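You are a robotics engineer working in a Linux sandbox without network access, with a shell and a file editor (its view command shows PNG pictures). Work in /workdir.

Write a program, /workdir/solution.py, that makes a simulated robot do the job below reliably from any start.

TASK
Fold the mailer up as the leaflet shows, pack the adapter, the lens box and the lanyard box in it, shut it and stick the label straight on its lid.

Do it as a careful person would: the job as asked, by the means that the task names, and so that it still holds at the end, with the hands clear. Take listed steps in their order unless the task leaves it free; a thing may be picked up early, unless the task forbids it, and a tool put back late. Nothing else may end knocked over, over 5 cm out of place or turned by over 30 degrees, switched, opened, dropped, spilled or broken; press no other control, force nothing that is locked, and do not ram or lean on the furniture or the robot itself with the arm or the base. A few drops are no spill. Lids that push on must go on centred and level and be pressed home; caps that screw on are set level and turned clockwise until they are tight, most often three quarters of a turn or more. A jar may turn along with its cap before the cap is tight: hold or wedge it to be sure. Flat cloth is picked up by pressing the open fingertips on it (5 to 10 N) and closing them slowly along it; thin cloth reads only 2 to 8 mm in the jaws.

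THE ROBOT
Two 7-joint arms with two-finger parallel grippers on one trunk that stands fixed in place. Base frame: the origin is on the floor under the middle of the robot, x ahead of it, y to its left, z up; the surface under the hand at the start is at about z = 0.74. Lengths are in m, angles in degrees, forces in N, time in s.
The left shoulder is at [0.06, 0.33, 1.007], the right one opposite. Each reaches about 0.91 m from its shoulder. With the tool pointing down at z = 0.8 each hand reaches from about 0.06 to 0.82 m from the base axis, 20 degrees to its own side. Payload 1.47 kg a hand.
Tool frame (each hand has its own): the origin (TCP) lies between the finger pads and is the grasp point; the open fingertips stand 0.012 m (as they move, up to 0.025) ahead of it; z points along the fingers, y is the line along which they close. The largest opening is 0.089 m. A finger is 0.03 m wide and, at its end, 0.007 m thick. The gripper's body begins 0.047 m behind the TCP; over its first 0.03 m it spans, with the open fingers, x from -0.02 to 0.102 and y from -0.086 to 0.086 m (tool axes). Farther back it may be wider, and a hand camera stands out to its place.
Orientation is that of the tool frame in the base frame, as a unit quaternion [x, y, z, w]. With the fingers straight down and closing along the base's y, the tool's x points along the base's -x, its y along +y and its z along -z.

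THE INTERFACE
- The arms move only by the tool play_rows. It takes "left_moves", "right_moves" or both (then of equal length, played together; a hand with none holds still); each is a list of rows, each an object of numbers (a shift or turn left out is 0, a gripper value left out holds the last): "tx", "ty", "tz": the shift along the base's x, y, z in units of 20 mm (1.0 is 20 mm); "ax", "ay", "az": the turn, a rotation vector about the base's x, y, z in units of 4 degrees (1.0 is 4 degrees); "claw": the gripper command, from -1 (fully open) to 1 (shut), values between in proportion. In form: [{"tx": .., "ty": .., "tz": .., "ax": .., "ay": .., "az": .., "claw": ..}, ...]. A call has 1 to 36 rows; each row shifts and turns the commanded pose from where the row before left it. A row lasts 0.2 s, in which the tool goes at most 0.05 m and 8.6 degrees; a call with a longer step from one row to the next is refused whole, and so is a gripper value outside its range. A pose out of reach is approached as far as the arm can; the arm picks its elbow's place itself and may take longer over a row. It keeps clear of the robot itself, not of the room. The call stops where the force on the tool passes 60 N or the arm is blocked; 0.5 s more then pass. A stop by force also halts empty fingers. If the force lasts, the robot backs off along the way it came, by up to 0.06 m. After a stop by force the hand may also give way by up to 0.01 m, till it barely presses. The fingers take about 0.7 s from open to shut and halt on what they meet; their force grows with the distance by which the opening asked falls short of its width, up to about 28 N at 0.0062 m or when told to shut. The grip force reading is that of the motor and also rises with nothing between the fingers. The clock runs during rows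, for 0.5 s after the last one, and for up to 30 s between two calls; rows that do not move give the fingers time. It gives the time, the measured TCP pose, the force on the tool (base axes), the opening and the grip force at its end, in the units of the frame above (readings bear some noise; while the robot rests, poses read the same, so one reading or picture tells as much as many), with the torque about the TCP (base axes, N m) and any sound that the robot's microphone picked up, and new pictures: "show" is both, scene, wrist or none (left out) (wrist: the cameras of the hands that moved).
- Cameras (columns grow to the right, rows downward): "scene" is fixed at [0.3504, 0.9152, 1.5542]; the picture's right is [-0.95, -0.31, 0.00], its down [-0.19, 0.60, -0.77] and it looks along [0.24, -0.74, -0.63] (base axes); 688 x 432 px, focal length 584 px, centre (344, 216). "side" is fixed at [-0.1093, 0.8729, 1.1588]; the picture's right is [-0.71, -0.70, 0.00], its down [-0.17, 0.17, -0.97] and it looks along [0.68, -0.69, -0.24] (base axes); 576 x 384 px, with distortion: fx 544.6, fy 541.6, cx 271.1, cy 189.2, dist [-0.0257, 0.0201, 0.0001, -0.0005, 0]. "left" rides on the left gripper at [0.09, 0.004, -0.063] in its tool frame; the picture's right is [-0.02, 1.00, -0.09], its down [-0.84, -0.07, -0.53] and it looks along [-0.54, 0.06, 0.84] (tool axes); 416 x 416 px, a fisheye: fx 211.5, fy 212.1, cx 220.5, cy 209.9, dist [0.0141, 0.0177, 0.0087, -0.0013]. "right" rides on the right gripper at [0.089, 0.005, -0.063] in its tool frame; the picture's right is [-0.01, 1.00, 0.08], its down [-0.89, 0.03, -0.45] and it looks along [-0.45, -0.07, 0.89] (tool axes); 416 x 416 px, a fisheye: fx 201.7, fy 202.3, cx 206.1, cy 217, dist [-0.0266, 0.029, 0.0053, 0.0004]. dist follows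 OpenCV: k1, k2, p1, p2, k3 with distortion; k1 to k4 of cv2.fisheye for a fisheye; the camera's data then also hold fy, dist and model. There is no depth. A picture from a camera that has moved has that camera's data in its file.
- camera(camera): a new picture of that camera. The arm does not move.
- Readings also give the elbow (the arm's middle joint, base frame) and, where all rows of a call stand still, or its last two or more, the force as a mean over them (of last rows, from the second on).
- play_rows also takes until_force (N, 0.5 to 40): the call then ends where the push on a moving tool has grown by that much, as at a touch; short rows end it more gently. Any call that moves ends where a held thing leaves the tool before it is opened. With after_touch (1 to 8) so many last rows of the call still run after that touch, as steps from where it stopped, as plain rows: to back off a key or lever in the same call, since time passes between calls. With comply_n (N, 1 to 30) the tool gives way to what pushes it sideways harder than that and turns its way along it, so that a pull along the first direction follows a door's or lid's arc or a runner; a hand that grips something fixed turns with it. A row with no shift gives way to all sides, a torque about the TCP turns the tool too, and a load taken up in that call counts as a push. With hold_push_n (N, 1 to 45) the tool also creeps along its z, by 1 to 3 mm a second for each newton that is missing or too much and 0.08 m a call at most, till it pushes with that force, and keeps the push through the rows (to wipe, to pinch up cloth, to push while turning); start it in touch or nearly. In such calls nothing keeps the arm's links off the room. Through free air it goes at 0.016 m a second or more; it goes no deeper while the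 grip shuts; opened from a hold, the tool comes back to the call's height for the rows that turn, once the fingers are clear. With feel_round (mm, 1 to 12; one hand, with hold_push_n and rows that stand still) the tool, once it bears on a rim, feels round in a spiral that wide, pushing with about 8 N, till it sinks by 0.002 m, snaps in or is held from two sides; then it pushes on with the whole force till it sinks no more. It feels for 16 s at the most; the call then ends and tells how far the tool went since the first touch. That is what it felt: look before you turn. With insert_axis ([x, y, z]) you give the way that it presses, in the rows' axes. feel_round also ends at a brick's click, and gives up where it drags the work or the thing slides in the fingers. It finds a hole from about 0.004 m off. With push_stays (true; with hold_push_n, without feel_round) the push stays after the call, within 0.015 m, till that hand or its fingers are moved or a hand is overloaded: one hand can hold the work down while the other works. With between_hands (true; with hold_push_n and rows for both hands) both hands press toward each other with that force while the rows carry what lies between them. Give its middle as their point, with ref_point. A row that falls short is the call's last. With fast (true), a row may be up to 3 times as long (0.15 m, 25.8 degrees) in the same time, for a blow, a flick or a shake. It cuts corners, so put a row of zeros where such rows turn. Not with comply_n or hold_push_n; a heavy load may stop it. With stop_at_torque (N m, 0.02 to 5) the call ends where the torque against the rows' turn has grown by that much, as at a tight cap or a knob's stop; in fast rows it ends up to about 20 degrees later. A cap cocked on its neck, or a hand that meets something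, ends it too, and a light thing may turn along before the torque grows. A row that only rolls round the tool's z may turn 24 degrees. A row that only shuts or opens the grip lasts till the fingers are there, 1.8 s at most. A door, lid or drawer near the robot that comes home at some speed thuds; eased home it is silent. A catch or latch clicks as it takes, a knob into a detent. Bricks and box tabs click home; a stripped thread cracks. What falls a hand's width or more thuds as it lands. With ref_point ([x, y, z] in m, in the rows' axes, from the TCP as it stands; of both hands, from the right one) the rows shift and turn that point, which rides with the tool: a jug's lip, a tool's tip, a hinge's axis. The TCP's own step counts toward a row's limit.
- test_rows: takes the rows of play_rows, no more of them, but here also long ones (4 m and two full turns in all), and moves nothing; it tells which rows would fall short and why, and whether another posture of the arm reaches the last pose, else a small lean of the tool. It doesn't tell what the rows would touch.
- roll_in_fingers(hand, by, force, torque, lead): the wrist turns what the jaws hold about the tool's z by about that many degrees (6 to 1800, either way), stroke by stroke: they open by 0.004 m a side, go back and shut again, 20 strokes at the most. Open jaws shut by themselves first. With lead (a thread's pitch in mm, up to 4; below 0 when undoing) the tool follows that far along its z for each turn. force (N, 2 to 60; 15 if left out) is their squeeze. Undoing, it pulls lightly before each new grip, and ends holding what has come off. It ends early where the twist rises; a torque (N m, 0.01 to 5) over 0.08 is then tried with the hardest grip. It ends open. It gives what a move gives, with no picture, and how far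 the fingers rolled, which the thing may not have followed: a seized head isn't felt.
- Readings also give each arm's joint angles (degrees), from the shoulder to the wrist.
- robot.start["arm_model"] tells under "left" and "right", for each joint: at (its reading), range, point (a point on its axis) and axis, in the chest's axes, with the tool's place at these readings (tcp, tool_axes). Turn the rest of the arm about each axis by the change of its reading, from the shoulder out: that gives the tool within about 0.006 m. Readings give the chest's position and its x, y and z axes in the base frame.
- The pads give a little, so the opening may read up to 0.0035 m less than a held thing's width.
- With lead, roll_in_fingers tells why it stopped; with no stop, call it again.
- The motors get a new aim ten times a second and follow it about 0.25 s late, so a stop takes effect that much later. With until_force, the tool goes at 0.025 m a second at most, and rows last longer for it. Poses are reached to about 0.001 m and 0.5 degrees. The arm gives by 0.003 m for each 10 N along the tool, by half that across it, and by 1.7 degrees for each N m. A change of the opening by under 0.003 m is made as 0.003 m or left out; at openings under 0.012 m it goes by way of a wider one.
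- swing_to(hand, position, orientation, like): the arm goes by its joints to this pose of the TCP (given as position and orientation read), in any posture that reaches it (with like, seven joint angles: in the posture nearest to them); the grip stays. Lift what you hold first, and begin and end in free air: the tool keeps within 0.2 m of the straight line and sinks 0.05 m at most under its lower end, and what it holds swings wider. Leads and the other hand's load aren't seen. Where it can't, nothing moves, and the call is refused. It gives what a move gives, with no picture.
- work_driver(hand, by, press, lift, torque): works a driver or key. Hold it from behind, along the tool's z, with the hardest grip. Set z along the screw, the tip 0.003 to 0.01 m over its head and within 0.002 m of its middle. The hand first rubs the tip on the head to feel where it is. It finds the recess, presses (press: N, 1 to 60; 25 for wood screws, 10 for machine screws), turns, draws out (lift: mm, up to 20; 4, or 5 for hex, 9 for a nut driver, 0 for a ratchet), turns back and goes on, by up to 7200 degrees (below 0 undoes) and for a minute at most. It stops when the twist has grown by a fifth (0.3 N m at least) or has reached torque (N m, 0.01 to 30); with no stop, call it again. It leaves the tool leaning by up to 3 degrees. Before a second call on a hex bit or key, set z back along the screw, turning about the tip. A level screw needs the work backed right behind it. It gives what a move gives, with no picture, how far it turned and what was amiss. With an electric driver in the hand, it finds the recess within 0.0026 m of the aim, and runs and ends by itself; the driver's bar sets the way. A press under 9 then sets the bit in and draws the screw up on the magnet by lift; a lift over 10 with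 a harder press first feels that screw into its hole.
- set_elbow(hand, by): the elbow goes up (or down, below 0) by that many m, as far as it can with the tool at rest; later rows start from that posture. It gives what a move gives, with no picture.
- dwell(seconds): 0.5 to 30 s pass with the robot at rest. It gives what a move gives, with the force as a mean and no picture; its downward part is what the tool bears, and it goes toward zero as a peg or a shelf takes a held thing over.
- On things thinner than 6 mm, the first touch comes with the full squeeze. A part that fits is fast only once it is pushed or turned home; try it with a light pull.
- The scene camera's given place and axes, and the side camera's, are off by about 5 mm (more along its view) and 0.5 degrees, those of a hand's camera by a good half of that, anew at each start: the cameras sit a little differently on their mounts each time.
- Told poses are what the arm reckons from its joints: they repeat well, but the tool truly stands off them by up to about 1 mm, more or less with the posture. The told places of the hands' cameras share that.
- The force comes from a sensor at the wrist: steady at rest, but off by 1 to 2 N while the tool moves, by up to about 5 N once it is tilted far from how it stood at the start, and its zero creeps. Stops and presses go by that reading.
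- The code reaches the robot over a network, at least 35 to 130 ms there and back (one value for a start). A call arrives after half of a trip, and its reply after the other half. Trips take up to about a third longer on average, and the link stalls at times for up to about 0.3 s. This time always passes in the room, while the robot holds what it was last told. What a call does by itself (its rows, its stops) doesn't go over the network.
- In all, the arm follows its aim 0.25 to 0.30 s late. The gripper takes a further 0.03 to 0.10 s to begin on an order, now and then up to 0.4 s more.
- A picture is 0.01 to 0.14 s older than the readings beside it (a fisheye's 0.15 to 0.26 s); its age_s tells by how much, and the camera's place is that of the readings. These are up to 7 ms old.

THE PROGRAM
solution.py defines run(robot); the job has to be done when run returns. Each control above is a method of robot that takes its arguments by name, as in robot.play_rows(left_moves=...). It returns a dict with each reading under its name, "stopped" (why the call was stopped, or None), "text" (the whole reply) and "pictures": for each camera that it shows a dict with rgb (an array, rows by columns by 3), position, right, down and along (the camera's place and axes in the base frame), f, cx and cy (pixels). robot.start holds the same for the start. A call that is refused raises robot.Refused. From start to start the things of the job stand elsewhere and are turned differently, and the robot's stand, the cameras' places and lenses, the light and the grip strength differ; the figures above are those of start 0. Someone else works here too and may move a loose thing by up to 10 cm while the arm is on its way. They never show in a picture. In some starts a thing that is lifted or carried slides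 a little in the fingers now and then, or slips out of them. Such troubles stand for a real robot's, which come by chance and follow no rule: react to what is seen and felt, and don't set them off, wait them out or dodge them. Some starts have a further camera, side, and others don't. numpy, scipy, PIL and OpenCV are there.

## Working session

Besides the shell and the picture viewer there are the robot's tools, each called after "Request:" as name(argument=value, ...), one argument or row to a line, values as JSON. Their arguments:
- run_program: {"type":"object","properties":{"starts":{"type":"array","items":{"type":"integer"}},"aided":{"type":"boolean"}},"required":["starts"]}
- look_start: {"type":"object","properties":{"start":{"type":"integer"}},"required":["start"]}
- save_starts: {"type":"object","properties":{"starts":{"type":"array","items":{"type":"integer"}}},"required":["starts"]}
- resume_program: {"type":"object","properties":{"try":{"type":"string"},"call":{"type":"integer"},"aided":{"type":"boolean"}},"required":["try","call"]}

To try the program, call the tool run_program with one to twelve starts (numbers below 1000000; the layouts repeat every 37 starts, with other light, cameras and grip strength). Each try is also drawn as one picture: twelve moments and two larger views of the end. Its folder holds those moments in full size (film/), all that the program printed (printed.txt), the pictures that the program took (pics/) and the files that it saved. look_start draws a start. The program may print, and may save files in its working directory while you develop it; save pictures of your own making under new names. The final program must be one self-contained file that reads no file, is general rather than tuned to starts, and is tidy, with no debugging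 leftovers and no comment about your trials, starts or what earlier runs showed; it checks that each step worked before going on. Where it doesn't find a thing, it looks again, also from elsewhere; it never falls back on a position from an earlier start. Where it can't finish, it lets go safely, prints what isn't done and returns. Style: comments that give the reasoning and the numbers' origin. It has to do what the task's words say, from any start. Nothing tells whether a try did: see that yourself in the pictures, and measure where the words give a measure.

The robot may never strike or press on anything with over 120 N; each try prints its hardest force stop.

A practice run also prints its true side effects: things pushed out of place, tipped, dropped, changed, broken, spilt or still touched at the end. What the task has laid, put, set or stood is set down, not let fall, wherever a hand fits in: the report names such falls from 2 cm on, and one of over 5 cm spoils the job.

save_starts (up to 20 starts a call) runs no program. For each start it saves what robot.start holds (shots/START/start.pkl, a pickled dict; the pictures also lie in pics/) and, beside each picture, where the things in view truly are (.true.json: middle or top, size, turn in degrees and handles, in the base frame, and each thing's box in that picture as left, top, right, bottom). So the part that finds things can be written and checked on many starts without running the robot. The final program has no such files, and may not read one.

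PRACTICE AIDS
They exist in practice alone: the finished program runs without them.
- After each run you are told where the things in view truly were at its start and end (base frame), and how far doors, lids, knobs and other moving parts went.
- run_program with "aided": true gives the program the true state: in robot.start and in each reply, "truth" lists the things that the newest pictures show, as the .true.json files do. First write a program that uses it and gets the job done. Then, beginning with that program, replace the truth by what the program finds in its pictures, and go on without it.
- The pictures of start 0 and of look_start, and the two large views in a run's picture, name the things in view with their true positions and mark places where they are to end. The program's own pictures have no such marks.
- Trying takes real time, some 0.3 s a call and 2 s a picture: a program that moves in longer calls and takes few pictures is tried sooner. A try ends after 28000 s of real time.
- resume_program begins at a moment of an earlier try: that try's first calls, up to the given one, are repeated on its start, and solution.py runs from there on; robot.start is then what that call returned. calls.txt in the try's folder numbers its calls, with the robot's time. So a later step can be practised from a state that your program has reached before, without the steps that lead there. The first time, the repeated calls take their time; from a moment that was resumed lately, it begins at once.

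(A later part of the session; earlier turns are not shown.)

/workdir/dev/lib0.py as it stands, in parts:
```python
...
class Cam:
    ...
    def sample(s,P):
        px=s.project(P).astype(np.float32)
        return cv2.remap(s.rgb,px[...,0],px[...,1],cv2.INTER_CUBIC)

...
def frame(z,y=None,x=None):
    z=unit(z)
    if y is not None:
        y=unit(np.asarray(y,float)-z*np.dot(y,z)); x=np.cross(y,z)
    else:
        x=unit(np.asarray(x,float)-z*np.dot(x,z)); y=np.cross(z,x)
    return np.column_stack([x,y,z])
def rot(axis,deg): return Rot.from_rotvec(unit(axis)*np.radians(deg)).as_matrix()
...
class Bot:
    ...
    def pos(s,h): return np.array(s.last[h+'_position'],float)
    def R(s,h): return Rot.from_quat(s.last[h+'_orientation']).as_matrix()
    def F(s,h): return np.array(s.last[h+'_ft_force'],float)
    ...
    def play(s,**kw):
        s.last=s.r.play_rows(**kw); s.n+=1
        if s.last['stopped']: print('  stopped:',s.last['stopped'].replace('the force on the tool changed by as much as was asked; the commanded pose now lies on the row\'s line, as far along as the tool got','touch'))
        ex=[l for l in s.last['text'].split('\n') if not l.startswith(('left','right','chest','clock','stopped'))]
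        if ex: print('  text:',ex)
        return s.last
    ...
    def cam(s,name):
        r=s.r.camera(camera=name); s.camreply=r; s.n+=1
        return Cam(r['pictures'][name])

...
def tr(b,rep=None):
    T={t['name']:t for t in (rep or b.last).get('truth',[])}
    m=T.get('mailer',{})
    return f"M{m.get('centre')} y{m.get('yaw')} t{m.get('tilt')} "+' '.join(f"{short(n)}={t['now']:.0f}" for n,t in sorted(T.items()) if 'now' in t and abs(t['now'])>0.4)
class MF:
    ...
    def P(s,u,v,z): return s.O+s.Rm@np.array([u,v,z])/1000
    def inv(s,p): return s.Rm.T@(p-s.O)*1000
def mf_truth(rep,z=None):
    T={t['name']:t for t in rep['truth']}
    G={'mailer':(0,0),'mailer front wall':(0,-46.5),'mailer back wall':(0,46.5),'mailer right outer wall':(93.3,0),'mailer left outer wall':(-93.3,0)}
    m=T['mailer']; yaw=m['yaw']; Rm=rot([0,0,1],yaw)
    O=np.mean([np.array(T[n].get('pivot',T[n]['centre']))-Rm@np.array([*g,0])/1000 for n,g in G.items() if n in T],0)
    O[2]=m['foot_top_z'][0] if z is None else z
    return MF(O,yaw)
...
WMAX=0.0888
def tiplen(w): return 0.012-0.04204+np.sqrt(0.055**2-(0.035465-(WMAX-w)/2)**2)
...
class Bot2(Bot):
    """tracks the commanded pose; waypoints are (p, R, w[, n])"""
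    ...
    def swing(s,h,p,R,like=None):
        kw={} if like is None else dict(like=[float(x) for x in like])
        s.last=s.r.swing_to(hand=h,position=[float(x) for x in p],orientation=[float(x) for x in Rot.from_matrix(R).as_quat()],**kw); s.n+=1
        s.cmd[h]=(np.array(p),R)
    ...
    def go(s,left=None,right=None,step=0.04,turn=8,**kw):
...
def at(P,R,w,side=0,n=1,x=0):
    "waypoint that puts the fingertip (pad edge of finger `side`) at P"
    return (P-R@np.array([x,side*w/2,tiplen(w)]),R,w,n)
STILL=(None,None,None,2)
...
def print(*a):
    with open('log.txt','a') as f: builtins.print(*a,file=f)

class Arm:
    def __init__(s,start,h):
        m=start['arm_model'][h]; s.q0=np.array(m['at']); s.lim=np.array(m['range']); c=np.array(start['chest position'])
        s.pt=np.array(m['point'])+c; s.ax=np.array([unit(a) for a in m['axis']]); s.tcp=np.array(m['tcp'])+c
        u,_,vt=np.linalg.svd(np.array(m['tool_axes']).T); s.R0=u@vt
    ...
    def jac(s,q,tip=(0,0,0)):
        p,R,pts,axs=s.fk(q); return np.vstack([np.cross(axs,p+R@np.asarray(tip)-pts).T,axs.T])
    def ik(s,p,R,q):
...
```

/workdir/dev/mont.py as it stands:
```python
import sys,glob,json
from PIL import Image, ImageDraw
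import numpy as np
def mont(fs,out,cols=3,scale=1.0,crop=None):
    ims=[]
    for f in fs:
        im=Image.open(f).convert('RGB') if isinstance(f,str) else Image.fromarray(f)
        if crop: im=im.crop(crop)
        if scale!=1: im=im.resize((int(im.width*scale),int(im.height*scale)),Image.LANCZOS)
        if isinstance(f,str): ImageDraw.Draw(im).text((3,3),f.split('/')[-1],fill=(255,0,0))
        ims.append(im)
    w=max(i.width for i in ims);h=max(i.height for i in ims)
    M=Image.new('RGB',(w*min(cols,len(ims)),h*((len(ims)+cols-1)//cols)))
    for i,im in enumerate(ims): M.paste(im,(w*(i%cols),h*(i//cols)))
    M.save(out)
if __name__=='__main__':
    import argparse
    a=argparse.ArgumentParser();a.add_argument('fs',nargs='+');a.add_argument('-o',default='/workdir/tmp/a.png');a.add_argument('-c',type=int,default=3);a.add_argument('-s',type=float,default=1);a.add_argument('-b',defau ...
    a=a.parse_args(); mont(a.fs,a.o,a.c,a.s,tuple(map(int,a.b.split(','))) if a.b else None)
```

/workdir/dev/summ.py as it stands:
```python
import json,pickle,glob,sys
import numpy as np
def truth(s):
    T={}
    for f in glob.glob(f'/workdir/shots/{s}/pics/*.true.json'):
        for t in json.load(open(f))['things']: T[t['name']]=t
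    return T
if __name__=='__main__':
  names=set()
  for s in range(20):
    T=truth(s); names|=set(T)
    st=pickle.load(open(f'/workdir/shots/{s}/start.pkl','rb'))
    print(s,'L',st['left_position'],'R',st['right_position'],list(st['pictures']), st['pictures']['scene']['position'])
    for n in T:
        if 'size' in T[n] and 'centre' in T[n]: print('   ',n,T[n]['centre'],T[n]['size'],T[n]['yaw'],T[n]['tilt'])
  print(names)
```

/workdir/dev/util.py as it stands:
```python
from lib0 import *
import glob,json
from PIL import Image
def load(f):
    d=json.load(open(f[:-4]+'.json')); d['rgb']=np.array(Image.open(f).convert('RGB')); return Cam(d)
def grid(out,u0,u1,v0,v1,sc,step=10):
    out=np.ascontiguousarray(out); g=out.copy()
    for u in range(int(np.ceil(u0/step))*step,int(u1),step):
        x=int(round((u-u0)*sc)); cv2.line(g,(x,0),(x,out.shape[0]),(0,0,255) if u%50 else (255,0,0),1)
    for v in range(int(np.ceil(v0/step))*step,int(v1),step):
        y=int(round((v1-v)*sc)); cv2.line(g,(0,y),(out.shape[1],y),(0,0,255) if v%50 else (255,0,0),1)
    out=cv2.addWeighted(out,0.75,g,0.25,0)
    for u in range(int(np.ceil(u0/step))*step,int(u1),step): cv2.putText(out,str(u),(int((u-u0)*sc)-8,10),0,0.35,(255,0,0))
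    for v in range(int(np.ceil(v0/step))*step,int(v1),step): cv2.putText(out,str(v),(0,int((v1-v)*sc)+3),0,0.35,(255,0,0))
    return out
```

```bash
cd /workdir/dev; cat >> lib0.py <<'E'

KJ=np.array([900,1250,900,850,850,700,700.])
def give(b,h,R,F,p=None):
    "how far the tool yields to force F on it"
    if not hasattr(b,'arm'): b.arm={k:Arm(ARM_START,k) for k in('left','right')}
    q=b.last[h+'_joint angles']
    if p is not None: q,_=b.arm[h].ik(p,R,q)
    J=b.arm[h].jac(q)[:3]; F=np.asarray(F,float)
    return J@((J.T@F)/KJ)+R@((R.T@F)*[1.5e-4,1.5e-4,3e-4])
def atf(b,h,P,R,w,F,side=0,n=1):
    p=at(P,R,w,side)[0]
    return (p-give(b,h,R,F,p),R,w,n)
E
python3 - <<'E'
import pickle
s=pickle.load(open('/workdir/shots/0/start.pkl','rb'))
open('lib0.py','a').write('ARM_START='+repr({'arm_model':s['arm_model'],'chest position':s['chest position']})+'\n')
E
cat > e2.py <<'E'
def run(robot):
    t0=time.time()
    b=Bot2(robot); M=mf_truth(robot.start)
    def tip(h,side=0): w=b.last[h+'_gripper_width']; return M.inv(b.pos(h)+b.R(h)@[0,side*w/2,tiplen(w)])
    def rep(s): print(b.n,s,b.last['clock'],'L',M.Rm.T@b.F('left'),'R',tip('right',1),M.Rm.T@b.F('right'),tr(b))
    RL=M.Rm@rot([0,1,0],-20)@frame([0,0,-1],x=[-1,0,0])
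    def RR(t): return M.Rm@rot([1,0,0],t)@frame([0,0,-1],x=[1,0,0])
    b.swing('right',M.P(60,-70,150),RR(5),like=[20,20,0,90,0,70,120])
    b.swing('left',M.P(-150,0,150),RL,like=[-40,20,0,90,0,70,100])
    b.go(left=[at(M.P(-60,15,15),RL,0.03,n=5),at(M.P(-60,15,8),RL,0.03,n=2),atf(b,'left',M.P(-60,15,8),RL,0.03,M.Rm@[0,5,40],n=6),STILL]); rep('hold')
    U=30
    b.go(right=[at(M.P(U,-112,100),RR(5),WMAX,1),at(M.P(U,-112,8),RR(5),WMAX,1),atf(b,'right',M.P(U,-109,0.4),RR(5),WMAX,[0,0,2],1,3),
      atf(b,'right',M.P(U,-104.5,0.4),RR(5),WMAX,M.Rm@[0,-1,2],1,2),atf(b,'right',M.P(U,-104.5,0.4),RR(5),WMAX,M.Rm@[0,-12,2],1,3),STILL]); rep('edge')
    for a in (3,6,10,15,22,30,40,50,60,70):
        A=np.radians(a); r=np.array([0,-np.cos(A),np.sin(A)]); t=np.array([0,np.sin(A),np.cos(A)])
        b.go(right=[atf(b,'right',M.P(*(np.array([U,-46.5,1.5])+58*r-1*t)),RR(5),WMAX,M.Rm@(12*r-2*t),1,2),STILL],step=0.004); rep(a)
    b.go(right=[at(M.P(U,-75,75),RR(0),WMAX,1),STILL]); rep('rel')
    b.last=robot.dwell(seconds=4); rep('4s')
    print(time.time()-t0)
E
cat lib0.py e2.py > ../solution.py
```

```text
(no output)
```

Request:
run_program(
  starts=[0],
  aided=true,
)

```text
start 0: the program ran to its end; ended at 37 s after 16 calls; force stops 0; side effects: wo box is still touched; picture: runs/009_start0/film.png
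truly, at the start (base frame, m): mailer middle [0.585, -0.047, 0.741], turned -89.0 degrees; adapter middle [0.747, 0.438, 0.756], turned 23.0 degrees; mailer inside top [0.589, -0.047, 0.743], turned -89.0 degrees; lens box middle [0.664, 0.383, 0.754], turned 123.0 degrees; lanyard box middle [0.58, 0.317, 0.752], turned 15.0 degrees; label middle [0.601, -0.356, 0.815], turned -122.0 degrees; mailer front wall middle [0.509, -0.048, 0.741], turned to 0.0 degrees (shut 90.0, open 0.0); mailer right outer wall middle [0.586, -0.169, 0.741], turned to -0.0 degrees (shut 90.0, open 0.0); mailer right front ear middle [0.512, -0.158, 0.741], turned to -0.0 degrees (shut 90.0, open 0.0); mailer back wall middle [0.66, -0.045, 0.741], turned to -0.0 degrees (shut 90.0, open 0.0); mailer right wall top middle [0.587, -0.201, 0.741], turned to -0.0 degrees (shut 90.0, open 0.0); mailer right back ear middle [0.66, -0.155, 0.741], turned to 0.0 degrees (shut 90.0, open 0.0); mailer right inner wall middle [0.587, -0.233, 0.741], turned to -0.0 degrees (shut 90.0, open 0.0); mailer left front ear middle [0.509, 0.062, 0.741], turned to -0.0 degrees (shut 90.0, open 0.0); mailer left outer wall middle [0.583, 0.076, 0.741], turned to -0.0 degrees (shut 90.0, open 0.0); mailer lid middle [0.734, -0.044, 0.741], turned to -0.0 degrees (shut 90.0, open 0.0)
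truly, at the end (base frame, m): mailer middle [0.587, -0.047, 0.741], turned -88.0 degrees; adapter middle [0.747, 0.438, 0.756], turned 23.0 degrees; mailer inside top [0.591, -0.047, 0.743], turned -88.0 degrees; lens box middle [0.664, 0.383, 0.754], turned 123.0 degrees; lanyard box middle [0.58, 0.317, 0.752], turned 15.0 degrees; label middle [0.601, -0.356, 0.815], turned -122.0 degrees; mailer left outer wall middle [0.583, 0.075, 0.741], turned to 0.0 degrees (shut 90.0, open 0.0); mailer left back ear middle [0.657, 0.065, 0.741], turned to 0.0 degrees (shut 90.0, open 0.0); mailer left wall top middle [0.582, 0.108, 0.741], turned to -0.0 degrees (shut 90.0, open 0.0); mailer back wall middle [0.662, -0.045, 0.741], turned to 0.0 degrees (shut 90.0, open 0.0); mailer left front ear middle [0.509, 0.06, 0.741], turned to 0.0 degrees (shut 90.0, open 0.0); mailer front wall middle [0.511, -0.05, 0.741], turned to 0.0 degrees (shut 90.0, open 0.0); mailer left inner wall middle [0.581, 0.139, 0.741], turned to -0.0 degrees (shut 90.0, open 0.0); mailer right front ear middle [0.516, -0.159, 0.741], turned to 0.0 degrees (shut 90.0, open 0.0); mailer right outer wall middle [0.591, -0.17, 0.741], turned to 0.0 degrees (shut 90.0, open 0.0); mailer left lid wing middle [0.732, 0.06, 0.741], turned to 0.0 degrees (shut 90.0, open 0.0)
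truly, parts that move: mailer front wall turns from 90 (shut) to 0 (open) degrees: 0 at the start, 0 to 9.8 on the way, 0 at the end; mailer right outer wall turns from 90 (shut) to 0 (open) degrees: -0 at the start, -0 to -0 on the way, 0 at the end; mailer right front ear turns from 90 (shut) to 0 (open) degrees: -0 at the start, -0 to -0 on the way, 0 at the end; mailer back wall turns from 90 (shut) to 0 (open) degrees: -0 at the start, -0 to -0 on the way, 0 at the end; mailer right wall top turns from 90 (shut) to 0 (open) degrees: -0 at the start, -0 to -0 on the way, -0 at the end; mailer right back ear turns from 90 (shut) to 0 (open) degrees: 0 at the start, 0 to 0 on the way, 0 at the end; mailer right inner wall turns from 90 (shut) to 0 (open) degrees: -0 at the start, -0 to -0 on the way, -0 at the end; mailer left front ear turns from 90 (shut) to 0 (open) degrees: -0 at the start, -0 to -0 on the way, 0 at the end
```

```bash
cd /workdir; d=$(ls -d runs/* | tail -1); cat $d/log.txt
```

```text
3 hold 11.9 L [-3.1 -1.3 39.4] R [  60.2 -113.5  134.6] [-0.  -0.3 -0.1] M[0.585, -0.047, 0.741] y-89.0 t0 
4 edge 16.1 L [-2.9 -1.  39.5] R [  32.1 -102.4    0.4] [ 0.3 -7.3  0.2] M[0.586, -0.047, 0.741] y-88.0 t0 
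5 3 17.5 L [-2.7 -1.1 39.4] R [  32.5 -101.8    5.2] [ 1.1 -7.8 -1.1] M[0.586, -0.047, 0.741] y-88.0 t0 F=5
6 6 18.9 L [-2.8 -1.1 39.6] R [  32.7 -101.4    6.8] [ 1.5 -6.4 -1.7] M[0.586, -0.047, 0.741] y-88.0 t0 F=7
7 10 20.3 L [-2.8 -1.  39.6] R [  32.8 -100.6   10.4] [ 0.3 -5.6 -2.3] M[0.587, -0.047, 0.741] y-88.0 t0 F=10
8 15 21.7 L [-2.8 -1.1 39.6] R [ 31.6 -96.7  17.8] [-0.2 -0.4 -0.2] M[0.587, -0.047, 0.741] y-88.0 t0 
9 22 23.1 L [-2.8 -0.9 39.8] R [ 32.  -94.7  23.9] [-0.  -0.5 -0.2] M[0.587, -0.047, 0.741] y-88.0 t0 
10 30 24.5 L [-2.8 -1.3 39.3] R [ 31.9 -92.1  29.6] [-0.2 -0.1  0. ] M[0.587, -0.047, 0.741] y-88.0 t0 
11 40 26.1 L [-2.7 -1.  39.6] R [ 32.5 -87.6  35.9] [-0.3 -0.6 -0.2] M[0.587, -0.047, 0.741] y-88.0 t0 
12 50 27.7 L [-2.7 -1.2 39.6] R [ 32.6 -81.7  42. ] [ 0.3 -0.3  0.1] M[0.587, -0.047, 0.741] y-88.0 t0 
13 60 29.3 L [-2.8 -1.  39.4] R [ 32.9 -75.   46.5] [ 0.1 -0.1  0. ] M[0.587, -0.047, 0.741] y-88.0 t0 
14 70 30.9 L [-2.6 -1.  39.4] R [ 33.  -67.3  49. ] [-0.2 -0.4 -0.1] M[0.587, -0.047, 0.741] y-88.0 t0 
15 rel 32.2 L [-2.8 -1.  39.5] R [ 30.5 -75.3  75.1] [-0.  -0.3 -0.2] M[0.587, -0.047, 0.741] y-88.0 t0 
15 4s 36.8 L [-2.7 -1.  39.5] R [ 30.5 -75.4  75.1] [ 0.1 -0.2 -0.1] M[0.587, -0.047, 0.741] y-88.0 t0 
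40.95635223388672
```

```bash
cd /workdir/dev; cat > e2.py <<'E'
def run(robot):
    t0=time.time()
    b=Bot2(robot); M=mf_truth(robot.start)
    def tip(h,side=0): w=b.last[h+'_gripper_width']; return M.inv(b.pos(h)+b.R(h)@[0,side*w/2,tiplen(w)])
    def rep(s): print(b.n,s,b.last['clock'],'L',M.Rm.T@b.F('left'),'R',tip('right',1),M.Rm.T@b.F('right'),tr(b))
    RL=M.Rm@rot([0,1,0],-25)@frame([0,0,-1],x=[-1,0,0])
    def RR(t): return M.Rm@rot([1,0,0],t)@frame([0,0,-1],x=[1,0,0])
    b.swing('right',M.P(60,-70,150),RR(5),like=[20,20,0,90,0,70,120])
    b.swing('left',M.P(-150,0,150),RL,like=[-40,20,0,90,0,70,100])
    b.go(left=[at(M.P(-35,15,15),RL,0.03,n=5),at(M.P(-35,15,9),RL,0.03,n=2),atf(b,'left',M.P(-35,15,9),RL,0.03,M.Rm@[3,10,45],n=6),STILL]); rep('hold')
    U=28
    b.go(right=[at(M.P(U,-112,100),RR(5),WMAX,1),at(M.P(U,-112,8),RR(5),WMAX,1),atf(b,'right',M.P(U,-109,0.4),RR(5),WMAX,[0,0,3],1,3),
      atf(b,'right',M.P(U,-104.5,0.4),RR(5),WMAX,M.Rm@[0,-2,4],1,2),atf(b,'right',M.P(U,-104.5,0.4),RR(5),WMAX,M.Rm@[3,-24,4],1,3),STILL]); rep('edge')
    for As in ((3,6,10,15,20),(25,30,35,40),(50,60,70)):
        W=[]
        for a in As:
            A=np.radians(a); r=np.array([0,-np.cos(A),np.sin(A)]); t=np.array([0,np.sin(A),np.cos(A)])
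            W.append(atf(b,'right',M.P(*(np.array([U,-46.5,1.5])+58*r-1*t)),RR(5),WMAX,M.Rm@(24*r-min(a*0.3-3,3)*t+[3,0,0]),1,1))
        b.go(right=W); rep(a)
    b.go(right=[at(M.P(U,-75,75),RR(0),WMAX,1,4),STILL]); rep('rel')
    b.last=robot.dwell(seconds=4); rep('4s')
    b.go(right=[at(M.P(U,-110,75),RR(0),WMAX,1),at(M.P(U,-110,20),RR(0),WMAX,1)])
    for a in (60,75,90,100,110,120):
        A=np.radians(a); z=min(45,50*np.sin(A)) if a>80 else 25
        v=-48-z/np.tan(A) if a>90 else -48-58*np.cos(A)
        b.go(right=[at(M.P(U,v+3,z),RR(0),WMAX,1),STILL,STILL],step=0.01); rep(a)
        b.go(right=[at(M.P(U,max(v-35,-106),z),RR(0),WMAX,1),STILL],step=0.015); rep('rel')
    b.last=robot.dwell(seconds=8); rep('8s')
    print(time.time()-t0)
E
cat lib0.py e2.py > ../solution.py
```

```text
(no output)
```

Request:
run_program(
  starts=[0],
  aided=true,
)

```text
start 0: the program ran to its end; ended at 60 s after 23 calls; force stops 1, the hardest at 60 N; side effects: wo box is still touched; picture: runs/010_start0/film.png
truly, at the start (base frame, m): mailer middle [0.585, -0.047, 0.741], turned -89.0 degrees; adapter middle [0.747, 0.438, 0.756], turned 23.0 degrees; mailer inside top [0.589, -0.047, 0.743], turned -89.0 degrees; lens box middle [0.664, 0.383, 0.754], turned 123.0 degrees; lanyard box middle [0.58, 0.317, 0.752], turned 15.0 degrees; label middle [0.601, -0.356, 0.815], turned -122.0 degrees; mailer front wall middle [0.509, -0.048, 0.741], turned to 0.0 degrees (shut 90.0, open 0.0); mailer right outer wall middle [0.586, -0.169, 0.741], turned to -0.0 degrees (shut 90.0, open 0.0); mailer right front ear middle [0.512, -0.158, 0.741], turned to -0.0 degrees (shut 90.0, open 0.0); mailer back wall middle [0.66, -0.045, 0.741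], turned to -0.0 degrees (shut 90.0, open 0.0); mailer right wall top middle [0.587, -0.201, 0.741], turned to -0.0 degrees (shut 90.0, open 0.0); mailer right back ear middle [0.66, -0.155, 0.741], turned to 0.0 degrees (shut 90.0, open 0.0); mailer right inner wall middle [0.587, -0.233, 0.741], turned to -0.0 degrees (shut 90.0, open 0.0); mailer left front ear middle [0.509, 0.062, 0.741], turned to -0.0 degrees (shut 90.0, open 0.0); mailer left outer wall middle [0.583, 0.076, 0.741], turned to -0.0 degrees (shut 90.0, open 0.0); mailer lid middle [0.734, -0.044, 0.741], turned to -0.0 degrees (shut 90.0, open 0.0)
truly, at the end (base frame, m): mailer middle [0.602, -0.044, 0.741], turned -83.0 degrees; adapter middle [0.747, 0.438, 0.756], turned 23.0 degrees; mailer inside top [0.606, -0.044, 0.743], turned -83.0 degrees; lens box middle [0.664, 0.383, 0.754], turned 123.0 degrees; lanyard box middle [0.58, 0.317, 0.752], turned 15.0 degrees; label middle [0.601, -0.356, 0.815], turned -122.0 degrees; mailer front wall middle [0.53, -0.053, 0.752], turned to 23.1 degrees (shut 90.0, open 0.0); mailer left outer wall middle [0.587, 0.077, 0.741], turned to 0.0 degrees (shut 90.0, open 0.0); mailer back wall middle [0.677, -0.035, 0.741], turned to 0.0 degrees (shut 90.0, open 0.0); mailer left front ear middle [0.517, 0.056, 0.752], turned to 0.0 degrees (shut 90.0, open 0.0); mailer left back ear middle [0.662, 0.074, 0.741], turned to 0.1 degrees (shut 90.0, open 0.0); mailer right front ear middle [0.544, -0.162, 0.752], turned to 0.0 degrees (shut 90.0, open 0.0); mailer left wall top middle [0.583, 0.109, 0.741], turned to -0.0 degrees (shut 90.0, open 0.0); mailer right outer wall middle [0.617, -0.166, 0.741], turned to 0.1 degrees (shut 90.0, open 0.0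); mailer left inner wall middle [0.579, 0.141, 0.741], turned to -0.0 degrees (shut 90.0, open 0.0); mailer right wall top middle [0.621, -0.198, 0.741], turned to 0.0 degrees (shut 90.0, open 0.0)
truly, parts that move: mailer front wall turns from 90 (shut) to 0 (open) degrees: 0 at the start, 0 to 57.5 on the way, 23.1 at the end; mailer right outer wall turns from 90 (shut) to 0 (open) degrees: -0 at the start, -0 to 0.4 on the way, 0.1 at the end; mailer right front ear turns from 90 (shut) to 0 (open) degrees: -0 at the start, -0 to -0 on the way, 0 at the end; mailer back wall turns from 90 (shut) to 0 (open) degrees: -0 at the start, -0 to -0 on the way, 0 at the end; mailer right wall top turns from 90 (shut) to 0 (open) degrees: -0 at the start, -0 to -0 on the way, 0 at the end; mailer right back ear turns from 90 (shut) to 0 (open) degrees: 0 at the start, 0 to 0.2 on the way, 0.2 at the end; mailer right inner wall turns from 90 (shut) to 0 (open) degrees: -0 at the start, -0 to -0 on the way, -0 at the end; mailer left front ear turns from 90 (shut) to 0 (open) degrees: -0 at the start, -0 to -0 on the way, 0 at the end
```

```bash
cd /workdir; d=$(ls -d runs/* | tail -1); cat $d/log.txt
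```

```text
3 hold 11.1 L [-0.9  1.1 44.5] R [  60.1 -113.3  134.8] [ 0.2 -0.4  0.2] M[0.585, -0.047, 0.741] y-89.0 t0 
4 edge 14.7 L [-1.5  1.6 44.1] R [  29.7 -101.7    0.9] [  2.4 -14.2   0.2] M[0.587, -0.046, 0.741] y-88.0 t0 
5 20 16.3 L [-1.8  1.4 44.5] R [ 29.7 -97.9  20.4] [  0.4 -10.9  -0.7] M[0.587, -0.046, 0.741] y-88.0 t0 F=20
6 40 17.7 L [-1.7  1.7 43.9] R [ 29.4 -90.7  33.5] [ 0.  -9.8  1. ] M[0.587, -0.046, 0.741] y-88.0 t0 F=35
7 70 18.9 L [-1.4  2.4 43.7] R [ 29.1 -74.3  49. ] [  2.4 -13.4  13. ] M[0.587, -0.046, 0.741] y-88.0 t0 F=58
8 rel 21.5 L [-1.7  1.1 44.8] R [ 27.5 -74.6  75.1] [-0.2 -0.4 -0.2] M[0.587, -0.046, 0.741] y-88.0 t0 F=25
8 4s 26.1 L [-1.7  1.3 44.6] R [ 27.5 -74.6  75. ] [-0.2 -0.4 -0.2] M[0.587, -0.046, 0.741] y-88.0 t0 F=25
  stopped: stopped in row 5 (left hand): the force on the tool passed its limit at 60 N (the readings are from after the stop); the commanded pose is now the measured one
  text: ['stops so far: 1, the hardest at 60 N']
10 60 28.8 L [-1.6 -0.7  3.6] R [ 28.7 -90.3  22.8] [ 0.1 -0.   0. ] M[0.596, -0.045, 0.741] y-85.0 t0 F=26
  text: ['stops so far: 1, the hardest at 60 N']
11 rel 30.2 L [-0.5  0.   3.4] R [  27.9 -105.6   25.7] [ 0.1 -0.2 -0.1] M[0.595, -0.046, 0.741] y-85.0 t0 F=26
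  text: ['stops so far: 1, the hardest at 60 N']
12 75 33.4 L [-0.5  0.2  3.3] R [ 27.3 -60.3  26.4] [ 0.1 -0.   0.1] M[0.602, -0.044, 0.741] y-83.0 t0 F=23
  text: ['stops so far: 1, the hardest at 60 N']
13 rel 34.9 L [-0.7  0.3  3.3] R [ 27.8 -98.3  26. ] [-0.  -0.1  0.1] M[0.602, -0.044, 0.741] y-83.0 t0 F=23
  text: ['stops so far: 1, the hardest at 60 N']
14 90 37.5 L [-0.6  0.3  3.3] R [ 27.6 -45.5  45.5] [-0.3 -0.2  0. ] M[0.602, -0.044, 0.741] y-83.0 t0 F=23
  text: ['stops so far: 1, the hardest at 60 N']
15 rel 39.1 L [-0.6  0.2  3.4] R [ 27.1 -83.5  45.3] [-0.  -0.1 -0.2] M[0.602, -0.044, 0.741] y-83.0 t0 F=23
  text: ['stops so far: 1, the hardest at 60 N']
16 100 41.5 L [-0.6  0.3  3.4] R [ 27.2 -37.5  45.9] [-0.2 -0.3  0.1] M[0.602, -0.044, 0.741] y-83.0 t0 F=23
  text: ['stops so far: 1, the hardest at 60 N']
17 rel 43.1 L [-0.6  0.1  3.2] R [ 27.4 -76.   45.9] [-0.  -0.1 -0.1] M[0.602, -0.044, 0.741] y-83.0 t0 F=23
  text: ['stops so far: 1, the hardest at 60 N']
18 110 45.5 L [-0.5  0.4  3.3] R [ 27.  -29.3  45.4] [-0.2 -0.3  0. ] M[0.602, -0.044, 0.741] y-83.0 t0 F=23
  text: ['stops so far: 1, the hardest at 60 N']
19 rel 47.1 L [-0.7  0.1  3.4] R [ 26.7 -67.4  45.7] [-0.1 -0.1  0. ] M[0.602, -0.044, 0.741] y-83.0 t0 F=23
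  text: ['stops so far: 1, the hardest at 60 N']
20 120 49.5 L [-0.7  0.3  3.2] R [ 26.6 -21.   44.6] [-0.2 -0.2 -0.2] M[0.602, -0.044, 0.741] y-83.0 t0 F=23
  text: ['stops so far: 1, the hardest at 60 N']
21 rel 51.1 L [-0.6  0.2  3.3] R [ 26.4 -59.   44.5] [ 0.2 -0.   0. ] M[0.602, -0.044, 0.741] y-83.0 t0 F=23
21 8s 59.6 L [-0.5  0.4  3.5] R [ 26.4 -58.9  44.5] [-0.2 -0.1  0. ] M[0.602, -0.044, 0.741] y-83.0 t0 F=23
71.65046095848083
```

```bash
cd /workdir/dev; sed -i "s/'clock','stopped'))\]/'clock','stop'))]/" lib0.py; cat > e2.py <<'E'
def run(robot):
    t0=time.time()
    b=Bot2(robot); M=mf_truth(robot.start)
    def tip(h,side=0): w=b.last[h+'_gripper_width']; return M.inv(b.pos(h)+b.R(h)@[0,side*w/2,tiplen(w)])
    def rep(s): print(b.n,s,b.last['clock'],'L',M.Rm.T@b.F('left'),'R',tip('right',1),M.Rm.T@b.F('right'),tr(b))
    RL=M.Rm@rot([0,1,0],-10)@frame([0,0,-1],x=[-1,0,0])
    def RR(t): return M.Rm@rot([1,0,0],t)@frame([0,0,-1],x=[1,0,0])
    b.cmd['left']=(b.pos('left')-give(b,'left',b.R('left'),b.F('left')),b.R('left'))
    b.go(left=[(b.pos('left')+[0,0,0.02],None,None,4),at(M.P(-70,35,15),RL,0.001,n=5),at(M.P(-70,35,6),RL,0.001,n=2),atf(b,'left',M.P(-70,35,6),RL,0.001,M.Rm@[0,4,35],n=6),STILL]); rep('hold')
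    U=28
    def wp(a,back=0):
        A=np.radians(a); r=np.array([0,-np.cos(A),np.sin(A)]); t=np.array([0,np.sin(A),np.cos(A)])
        R=RR(np.clip(90-a,0,40))
        if a<90: P=M.P(*(np.array([U,-46.5,1.5])+58*r-(1.5+back)*t))+R[:,2]*0.013
        else: P=M.P(*(np.array([U,-46.5,1.5])+45*r-(1.5+back)*t))
        return at(P,R,WMAX,1)
    b.go(right=[at(M.P(U,-115,70),RR(20),WMAX,1),at(M.P(U,-110,14),RR(40),WMAX,1),wp(27)],step=0.02); rep('under')
    cur=27
    for a in (45,60,75,90,60,45,90,120,90,60,90,120,140,120,90,75,90,120,160,120,90,75):
        b.go(right=[wp(x) for x in np.linspace(cur,a,int(abs(a-cur)/8)+2)[1:]]+[STILL]); cur=a; rep(a)
    b.last=robot.dwell(seconds=8); rep('8s')
    print(time.time()-t0)
E
cat lib0.py e2.py > ../solution.py
```

```text
(no output)
```

Request:
resume_program(
  try="010_start0",
  call=8,
  aided=true,
)

```text
start 0: the program ran to its end; ended at 74 s after 25 calls; force stops 0; side effects: wo box is still touched; picture: runs/011_start0/film.png
truly, at the start (base frame, m): mailer middle [0.585, -0.047, 0.741], turned -89.0 degrees; adapter middle [0.747, 0.438, 0.756], turned 23.0 degrees; mailer inside top [0.589, -0.047, 0.743], turned -89.0 degrees; lens box middle [0.664, 0.383, 0.754], turned 123.0 degrees; lanyard box middle [0.58, 0.317, 0.752], turned 15.0 degrees; label middle [0.601, -0.356, 0.815], turned -122.0 degrees; mailer front wall middle [0.509, -0.048, 0.741], turned to 0.0 degrees (shut 90.0, open 0.0); mailer right outer wall middle [0.586, -0.169, 0.741], turned to -0.0 degrees (shut 90.0, open 0.0); mailer right front ear middle [0.512, -0.158, 0.741], turned to -0.0 degrees (shut 90.0, open 0.0); mailer back wall middle [0.66, -0.045, 0.741], turned to -0.0 degrees (shut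 90.0, open 0.0); mailer right wall top middle [0.587, -0.201, 0.741], turned to -0.0 degrees (shut 90.0, open 0.0); mailer right back ear middle [0.66, -0.155, 0.741], turned to 0.0 degrees (shut 90.0, open 0.0); mailer right inner wall middle [0.587, -0.233, 0.741], turned to -0.0 degrees (shut 90.0, open 0.0); mailer left front ear middle [0.509, 0.062, 0.741], turned to -0.0 degrees (shut 90.0, open 0.0); mailer left outer wall middle [0.583, 0.076, 0.741], turned to -0.0 degrees (shut 90.0, open 0.0); mailer lid middle [0.734, -0.044, 0.741], turned to -0.0 degrees (shut 90.0, open 0.0)
truly, at the end (base frame, m): mailer middle [0.591, -0.049, 0.741], turned -81.0 degrees; adapter middle [0.747, 0.438, 0.756], turned 23.0 degrees; mailer inside top [0.595, -0.049, 0.743], turned -81.0 degrees; lens box middle [0.664, 0.383, 0.754], turned 123.0 degrees; lanyard box middle [0.58, 0.317, 0.752], turned 15.0 degrees; label middle [0.601, -0.356, 0.815], turned -122.0 degrees; mailer front wall middle [0.539, -0.057, 0.769], turned to 76.4 degrees (shut 90.0, open 0.0); mailer left back ear middle [0.648, 0.071, 0.741], turned to 0.6 degrees (shut 90.0, open 0.0); mailer left outer wall middle [0.573, 0.072, 0.741], turned to 0.1 degrees (shut 90.0, open 0.0); mailer back wall middle [0.666, -0.038, 0.741], turned to 0.1 degrees (shut 90.0, open 0.0); mailer left wall top middle [0.568, 0.104, 0.741], turned to 0.0 degrees (shut 90.0, open 0.0); mailer left front ear middle [0.52, 0.051, 0.767], turned to -7.5 degrees (shut 90.0, open 0.0); mailer right front ear middle [0.553, -0.166, 0.767], turned to -7.5 degrees (shut 90.0, open 0.0); mailer left lid wing middle [0.723, 0.075, 0.742], turned to 0.5 degrees (shut 90.0, open 0.0); mailer left inner wall middle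 [0.563, 0.135, 0.741], turned to -0.0 degrees (shut 90.0, open 0.0); mailer right outer wall middle [0.61, -0.17, 0.741], turned to 0.0 degrees (shut 90.0, open 0.0)
truly, parts that move: mailer front wall turns from 90 (shut) to 0 (open) degrees: 0 at the start, 0 to 144.6 on the way, 76.4 at the end; mailer right outer wall turns from 90 (shut) to 0 (open) degrees: -0 at the start, -0 to 0.1 on the way, 0 at the end; mailer right front ear turns from 90 (shut) to 0 (open) degrees: -0 at the start, -21 to -0 on the way, -7.5 at the end; mailer back wall turns from 90 (shut) to 0 (open) degrees: -0 at the start, -0 to 3.6 on the way, 0.1 at the end; mailer right wall top turns from 90 (shut) to 0 (open) degrees: -0 at the start, -0 to -0 on the way, -0 at the end; mailer right back ear turns from 90 (shut) to 0 (open) degrees: 0 at the start, 0 to 0 on the way, 0 at the end; mailer right inner wall turns from 90 (shut) to 0 (open) degrees: -0 at the start, -0 to -0 on the way, -0 at the end; mailer left front ear turns from 90 (shut) to 0 (open) degrees: -0 at the start, -21 to -0 on the way, -7.5 at the end
```

```bash
cd /workdir; d=$(ls -d runs/* | tail -1); cat $d/log.txt
```

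```text
1 hold 25.9 L [-2.   0.6 35.3] R [ 26.2 -77.1  74.7] [-0.3 -0.3  0. ] M[0.581, -0.045, 0.741] y-88.0 t0 F=25
2 under 28.1 L [-1.3  1.3 34.5] R [ 28.3 -91.1  16.1] [-0.7 -2.7 -0.4] M[0.581, -0.045, 0.741] y-87.0 t0 F=31
3 45 29.6 L [-1.8  0.9 35.3] R [ 29.1 -80.5  30.5] [ 0.9 -2.3 -1.8] M[0.582, -0.045, 0.742] y-87.0 t1 B=1 F=46
4 60 31.1 L [-1.3  1.3 35.4] R [ 29.2 -70.9  39.1] [ 1.1 -3.2 -1.8] M[0.584, -0.046, 0.744] y-86.0 t4 B=4 F=54 LOW=1
5 75 32.4 L [-1.1  1.7 35.2] R [ 29.9 -60.2  44.3] [ 1.6 -3.  -2. ] M[0.586, -0.047, 0.744] y-85.0 t3 B=3 F=70 LBE=1 LLW=0 LOW=2
6 90 33.8 L [-0.8  1.9 34.7] R [ 29.5 -48.1  45.7] [ 1.9 -3.3 -1.5] M[0.587, -0.047, 0.743] y-84.0 t3 B=3 F=86 LBE=1 LLW=0 LOW=2
7 60 35.6 L [-0.7  1.8 34.2] R [ 28.5 -71.1  39.6] [-0.5 -1.7 -1. ] M[0.588, -0.048, 0.741] y-84.0 t0 F=57 LBE=1 LLW=0 LOW=1
8 45 37.0 L [-0.3  1.8 34.5] R [ 28.8 -80.3  30.8] [-0.  -0.7  0. ] M[0.588, -0.048, 0.741] y-83.0 t0 F=43 LBE=1 LLW=0 LOW=1
9 90 39.2 L [-0.3  2.1 34.3] R [ 28.9 -48.8  47.4] [ 1.  -2.8 -1. ] M[0.59, -0.049, 0.741] y-82.0 t0 F=84 LBE=1 LLW=0 LOW=1
10 120 41.0 L [-0.5  2.4 33.8] R [ 26.9 -25.9  44.8] [-0.1 -3.1  3.3] M[0.591, -0.049, 0.741] y-82.0 t0 F=111 LBE=1 LLW=0 LOW=1
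11 90 42.8 L [-0.5  2.1 33.9] R [ 29.  -48.3  46.3] [ 0.3 -1.6  0.8] M[0.591, -0.049, 0.741] y-82.0 t0 F=85 LBE=1 LLW=0 LOW=1
12 60 44.6 L [-0.6  2.3 34. ] R [ 28.1 -70.3  39.4] [-0.1 -0.5 -0.1] M[0.591, -0.049, 0.741] y-82.0 t0 F=56 LBE=1 LLW=0 LOW=1
13 90 46.4 L [-0.4  2.2 33.9] R [ 28.2 -48.4  46.9] [-1.  -2.2  1.4] M[0.591, -0.049, 0.741] y-82.0 t0 F=84 LBE=1 LLW=0 LOW=1
14 120 48.2 L [-0.6  2.2 33.9] R [ 27.6 -25.9  42.2] [-1.3 -2.9  2.4] M[0.591, -0.049, 0.741] y-82.0 t0 F=112 LBE=1 LLW=0 LOW=1
15 140 49.8 L [-0.3  2.4 33.8] R [ 26.5 -13.3  33.8] [-1.7 -2.4  3.4] M[0.591, -0.049, 0.741] y-82.0 t0 F=131 LBE=1 LLW=0
16 120 51.4 L [-0.4  2.2 34. ] R [ 29.1 -26.   41.1] [ 0.3 -2.7  0.5] M[0.591, -0.049, 0.741] y-82.0 t0 F=112 LBE=1 LLW=0
17 90 53.2 L [-0.6  2.3 34.1] R [ 28.5 -48.2  46.8] [-0.7 -1.  -0.2] M[0.591, -0.049, 0.741] y-81.0 t0 F=84 LBE=1 LLW=0
18 75 54.6 L [-0.5  1.8 34. ] R [ 29.3 -59.4  44.3] [ 0.3 -0.5 -0.1] M[0.591, -0.049, 0.741] y-81.0 t0 F=69 LBE=1 LLW=0
19 90 56.0 L [-0.4  2.2 34.1] R [ 29.1 -48.3  46.2] [ 0.4 -1.3 -0.5] M[0.591, -0.049, 0.741] y-81.0 t0 F=84 LBE=1 LLW=0
20 120 57.8 L [-0.6  2.1 34.3] R [ 28.7 -25.6  41.4] [-1.1 -1.8  1.6] M[0.591, -0.049, 0.741] y-81.0 t0 F=112 LBE=1 LLW=0
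21 160 60.0 L [-0.2  2.5 33.6] R [26.7 -5.8 26.6] [ 0.2 -6.6 12.1] M[0.591, -0.049, 0.741] y-81.0 t0 F=145 LBE=1 LFE=-21 LLW=0 RFE=-21
22 120 62.2 L [-0.7  1.9 34.2] R [ 29.2 -25.7  40.6] [ 1.  -1.5 -0.3] M[0.591, -0.049, 0.741] y-81.0 t0 F=112 LBE=1 LFE=-8 LLW=0 RFE=-8
23 90 64.0 L [-0.7  2.  34.3] R [ 28.9 -48.5  46.2] [-0.  -0.6  0. ] M[0.591, -0.049, 0.741] y-81.0 t0 F=83 LBE=1 LFE=-8 LLW=0 RFE=-8
24 75 65.4 L [-0.7  2.  34.1] R [ 28.6 -59.8  43.7] [-0.2 -0.5 -0.3] M[0.591, -0.049, 0.741] y-81.0 t0 F=76 LBE=1 LFE=-8 LLW=0 RFE=-8
24 8s 73.9 L [-0.7  1.7 34.3] R [ 28.6 -59.7  43.7] [-0.1 -0.4 -0.1] M[0.591, -0.049, 0.741] y-81.0 t0 F=76 LBE=1 LFE=-8 LLW=0 RFE=-8
75.98550176620483
```

```bash
cd /workdir
cat > dev/t.py <<'E'
from util import *
from summ import truth
from mont import mont
ims=[]
for s in range(37):
    st=pickle.load(open(f'/workdir/shots/{s}/start.pkl','rb')); z=truth(s)['mailer']['foot_top_z'][0]
    c=Cam(st['pictures']['scene'])
    y,x=np.meshgrid(np.arange(0.7,-0.7,-0.005),np.arange(1.0,0.25,-0.005))
    im=c.sample(np.stack([x,y,x*0+z],-1)); im=np.ascontiguousarray(im)
    for X in(0.4,0.5,0.8): cv2.line(im,(0,int((1-X)/0.005)),(280,int((1-X)/0.005)),(255,0,0),1)
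    cv2.line(im,(140,140),(140,150),(255,0,0),1)
    cv2.putText(im,str(s),(2,14),0,0.5,(0,255,255)); ims.append(im)
mont(ims,'/workdir/tmp/a.png',6)
E
cd dev; python3 t.py
```

```text
(no output)
```

View /workdir/tmp/a.png

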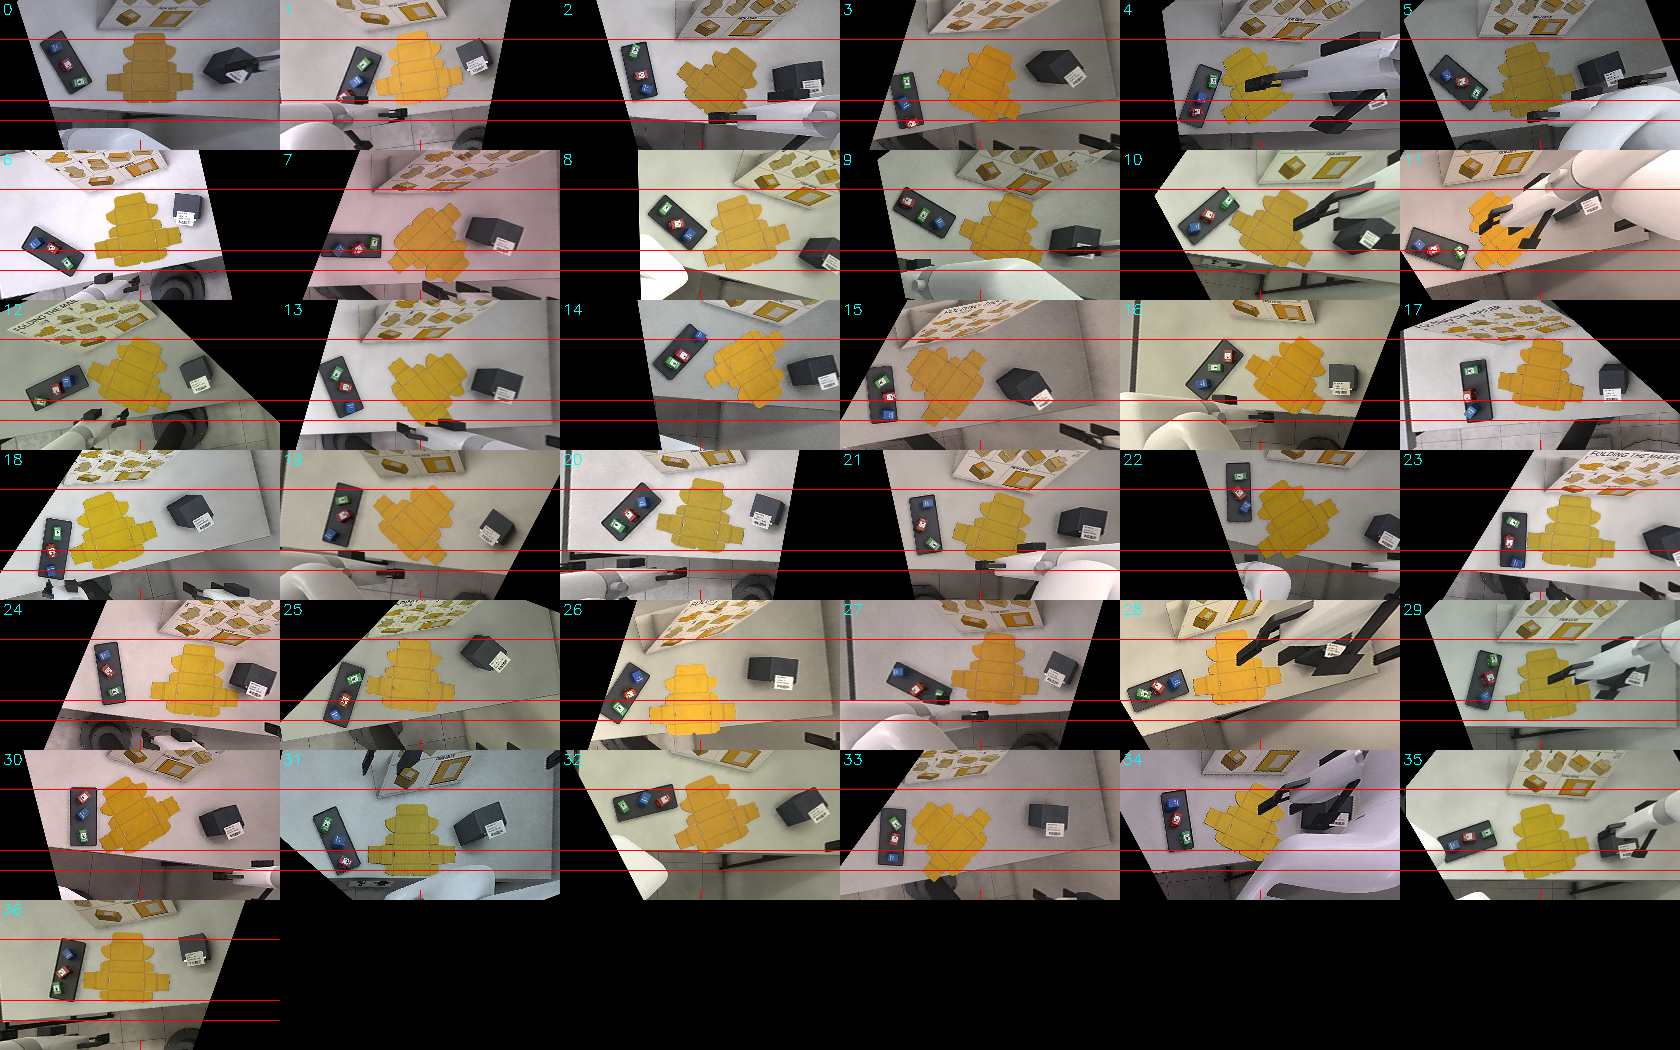

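Request:
save_starts(
  starts=[37,44,51,74,81,88,1000,1001,1002,1003,500000,500001],
)

```text
shots/37: start.pkl, pics/000_scene.true.json, pics/000_right.true.json, pics/000_left.true.json, pics/000_side.true.json
shots/44: start.pkl, pics/000_scene.true.json, pics/000_right.true.json, pics/000_left.true.json, pics/000_side.true.json
shots/51: start.pkl, pics/000_scene.true.json, pics/000_right.true.json, pics/000_left.true.json, pics/000_side.true.json
shots/74: start.pkl, pics/000_scene.true.json, pics/000_right.true.json, pics/000_left.true.json, pics/000_side.true.json
shots/81: start.pkl, pics/000_scene.true.json, pics/000_right.true.json, pics/000_left.true.json, pics/000_side.true.json
shots/88: start.pkl, pics/000_scene.true.json, pics/000_right.true.json, pics/000_left.true.json, pics/000_side.true.json
shots/1000: start.pkl, pics/000_scene.true.json, pics/000_right.true.json, pics/000_left.true.json, pics/000_side.true.json
shots/1001: start.pkl, pics/000_scene.true.json, pics/000_right.true.json, pics/000_left.true.json, pics/000_side.true.json
shots/1002: start.pkl, pics/000_scene.true.json, pics/000_right.true.json, pics/000_left.true.json, pics/000_side.true.json
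shots/1003: start.pkl, pics/000_scene.true.json, pics/000_right.true.json, pics/000_left.true.json, pics/000_side.true.json
shots/500000: start.pkl, pics/000_scene.true.json, pics/000_right.true.json, pics/000_left.true.json, pics/000_side.true.json
shots/500001: start.pkl, pics/000_scene.true.json, pics/000_right.true.json, pics/000_left.true.json, pics/000_side.true.json
```

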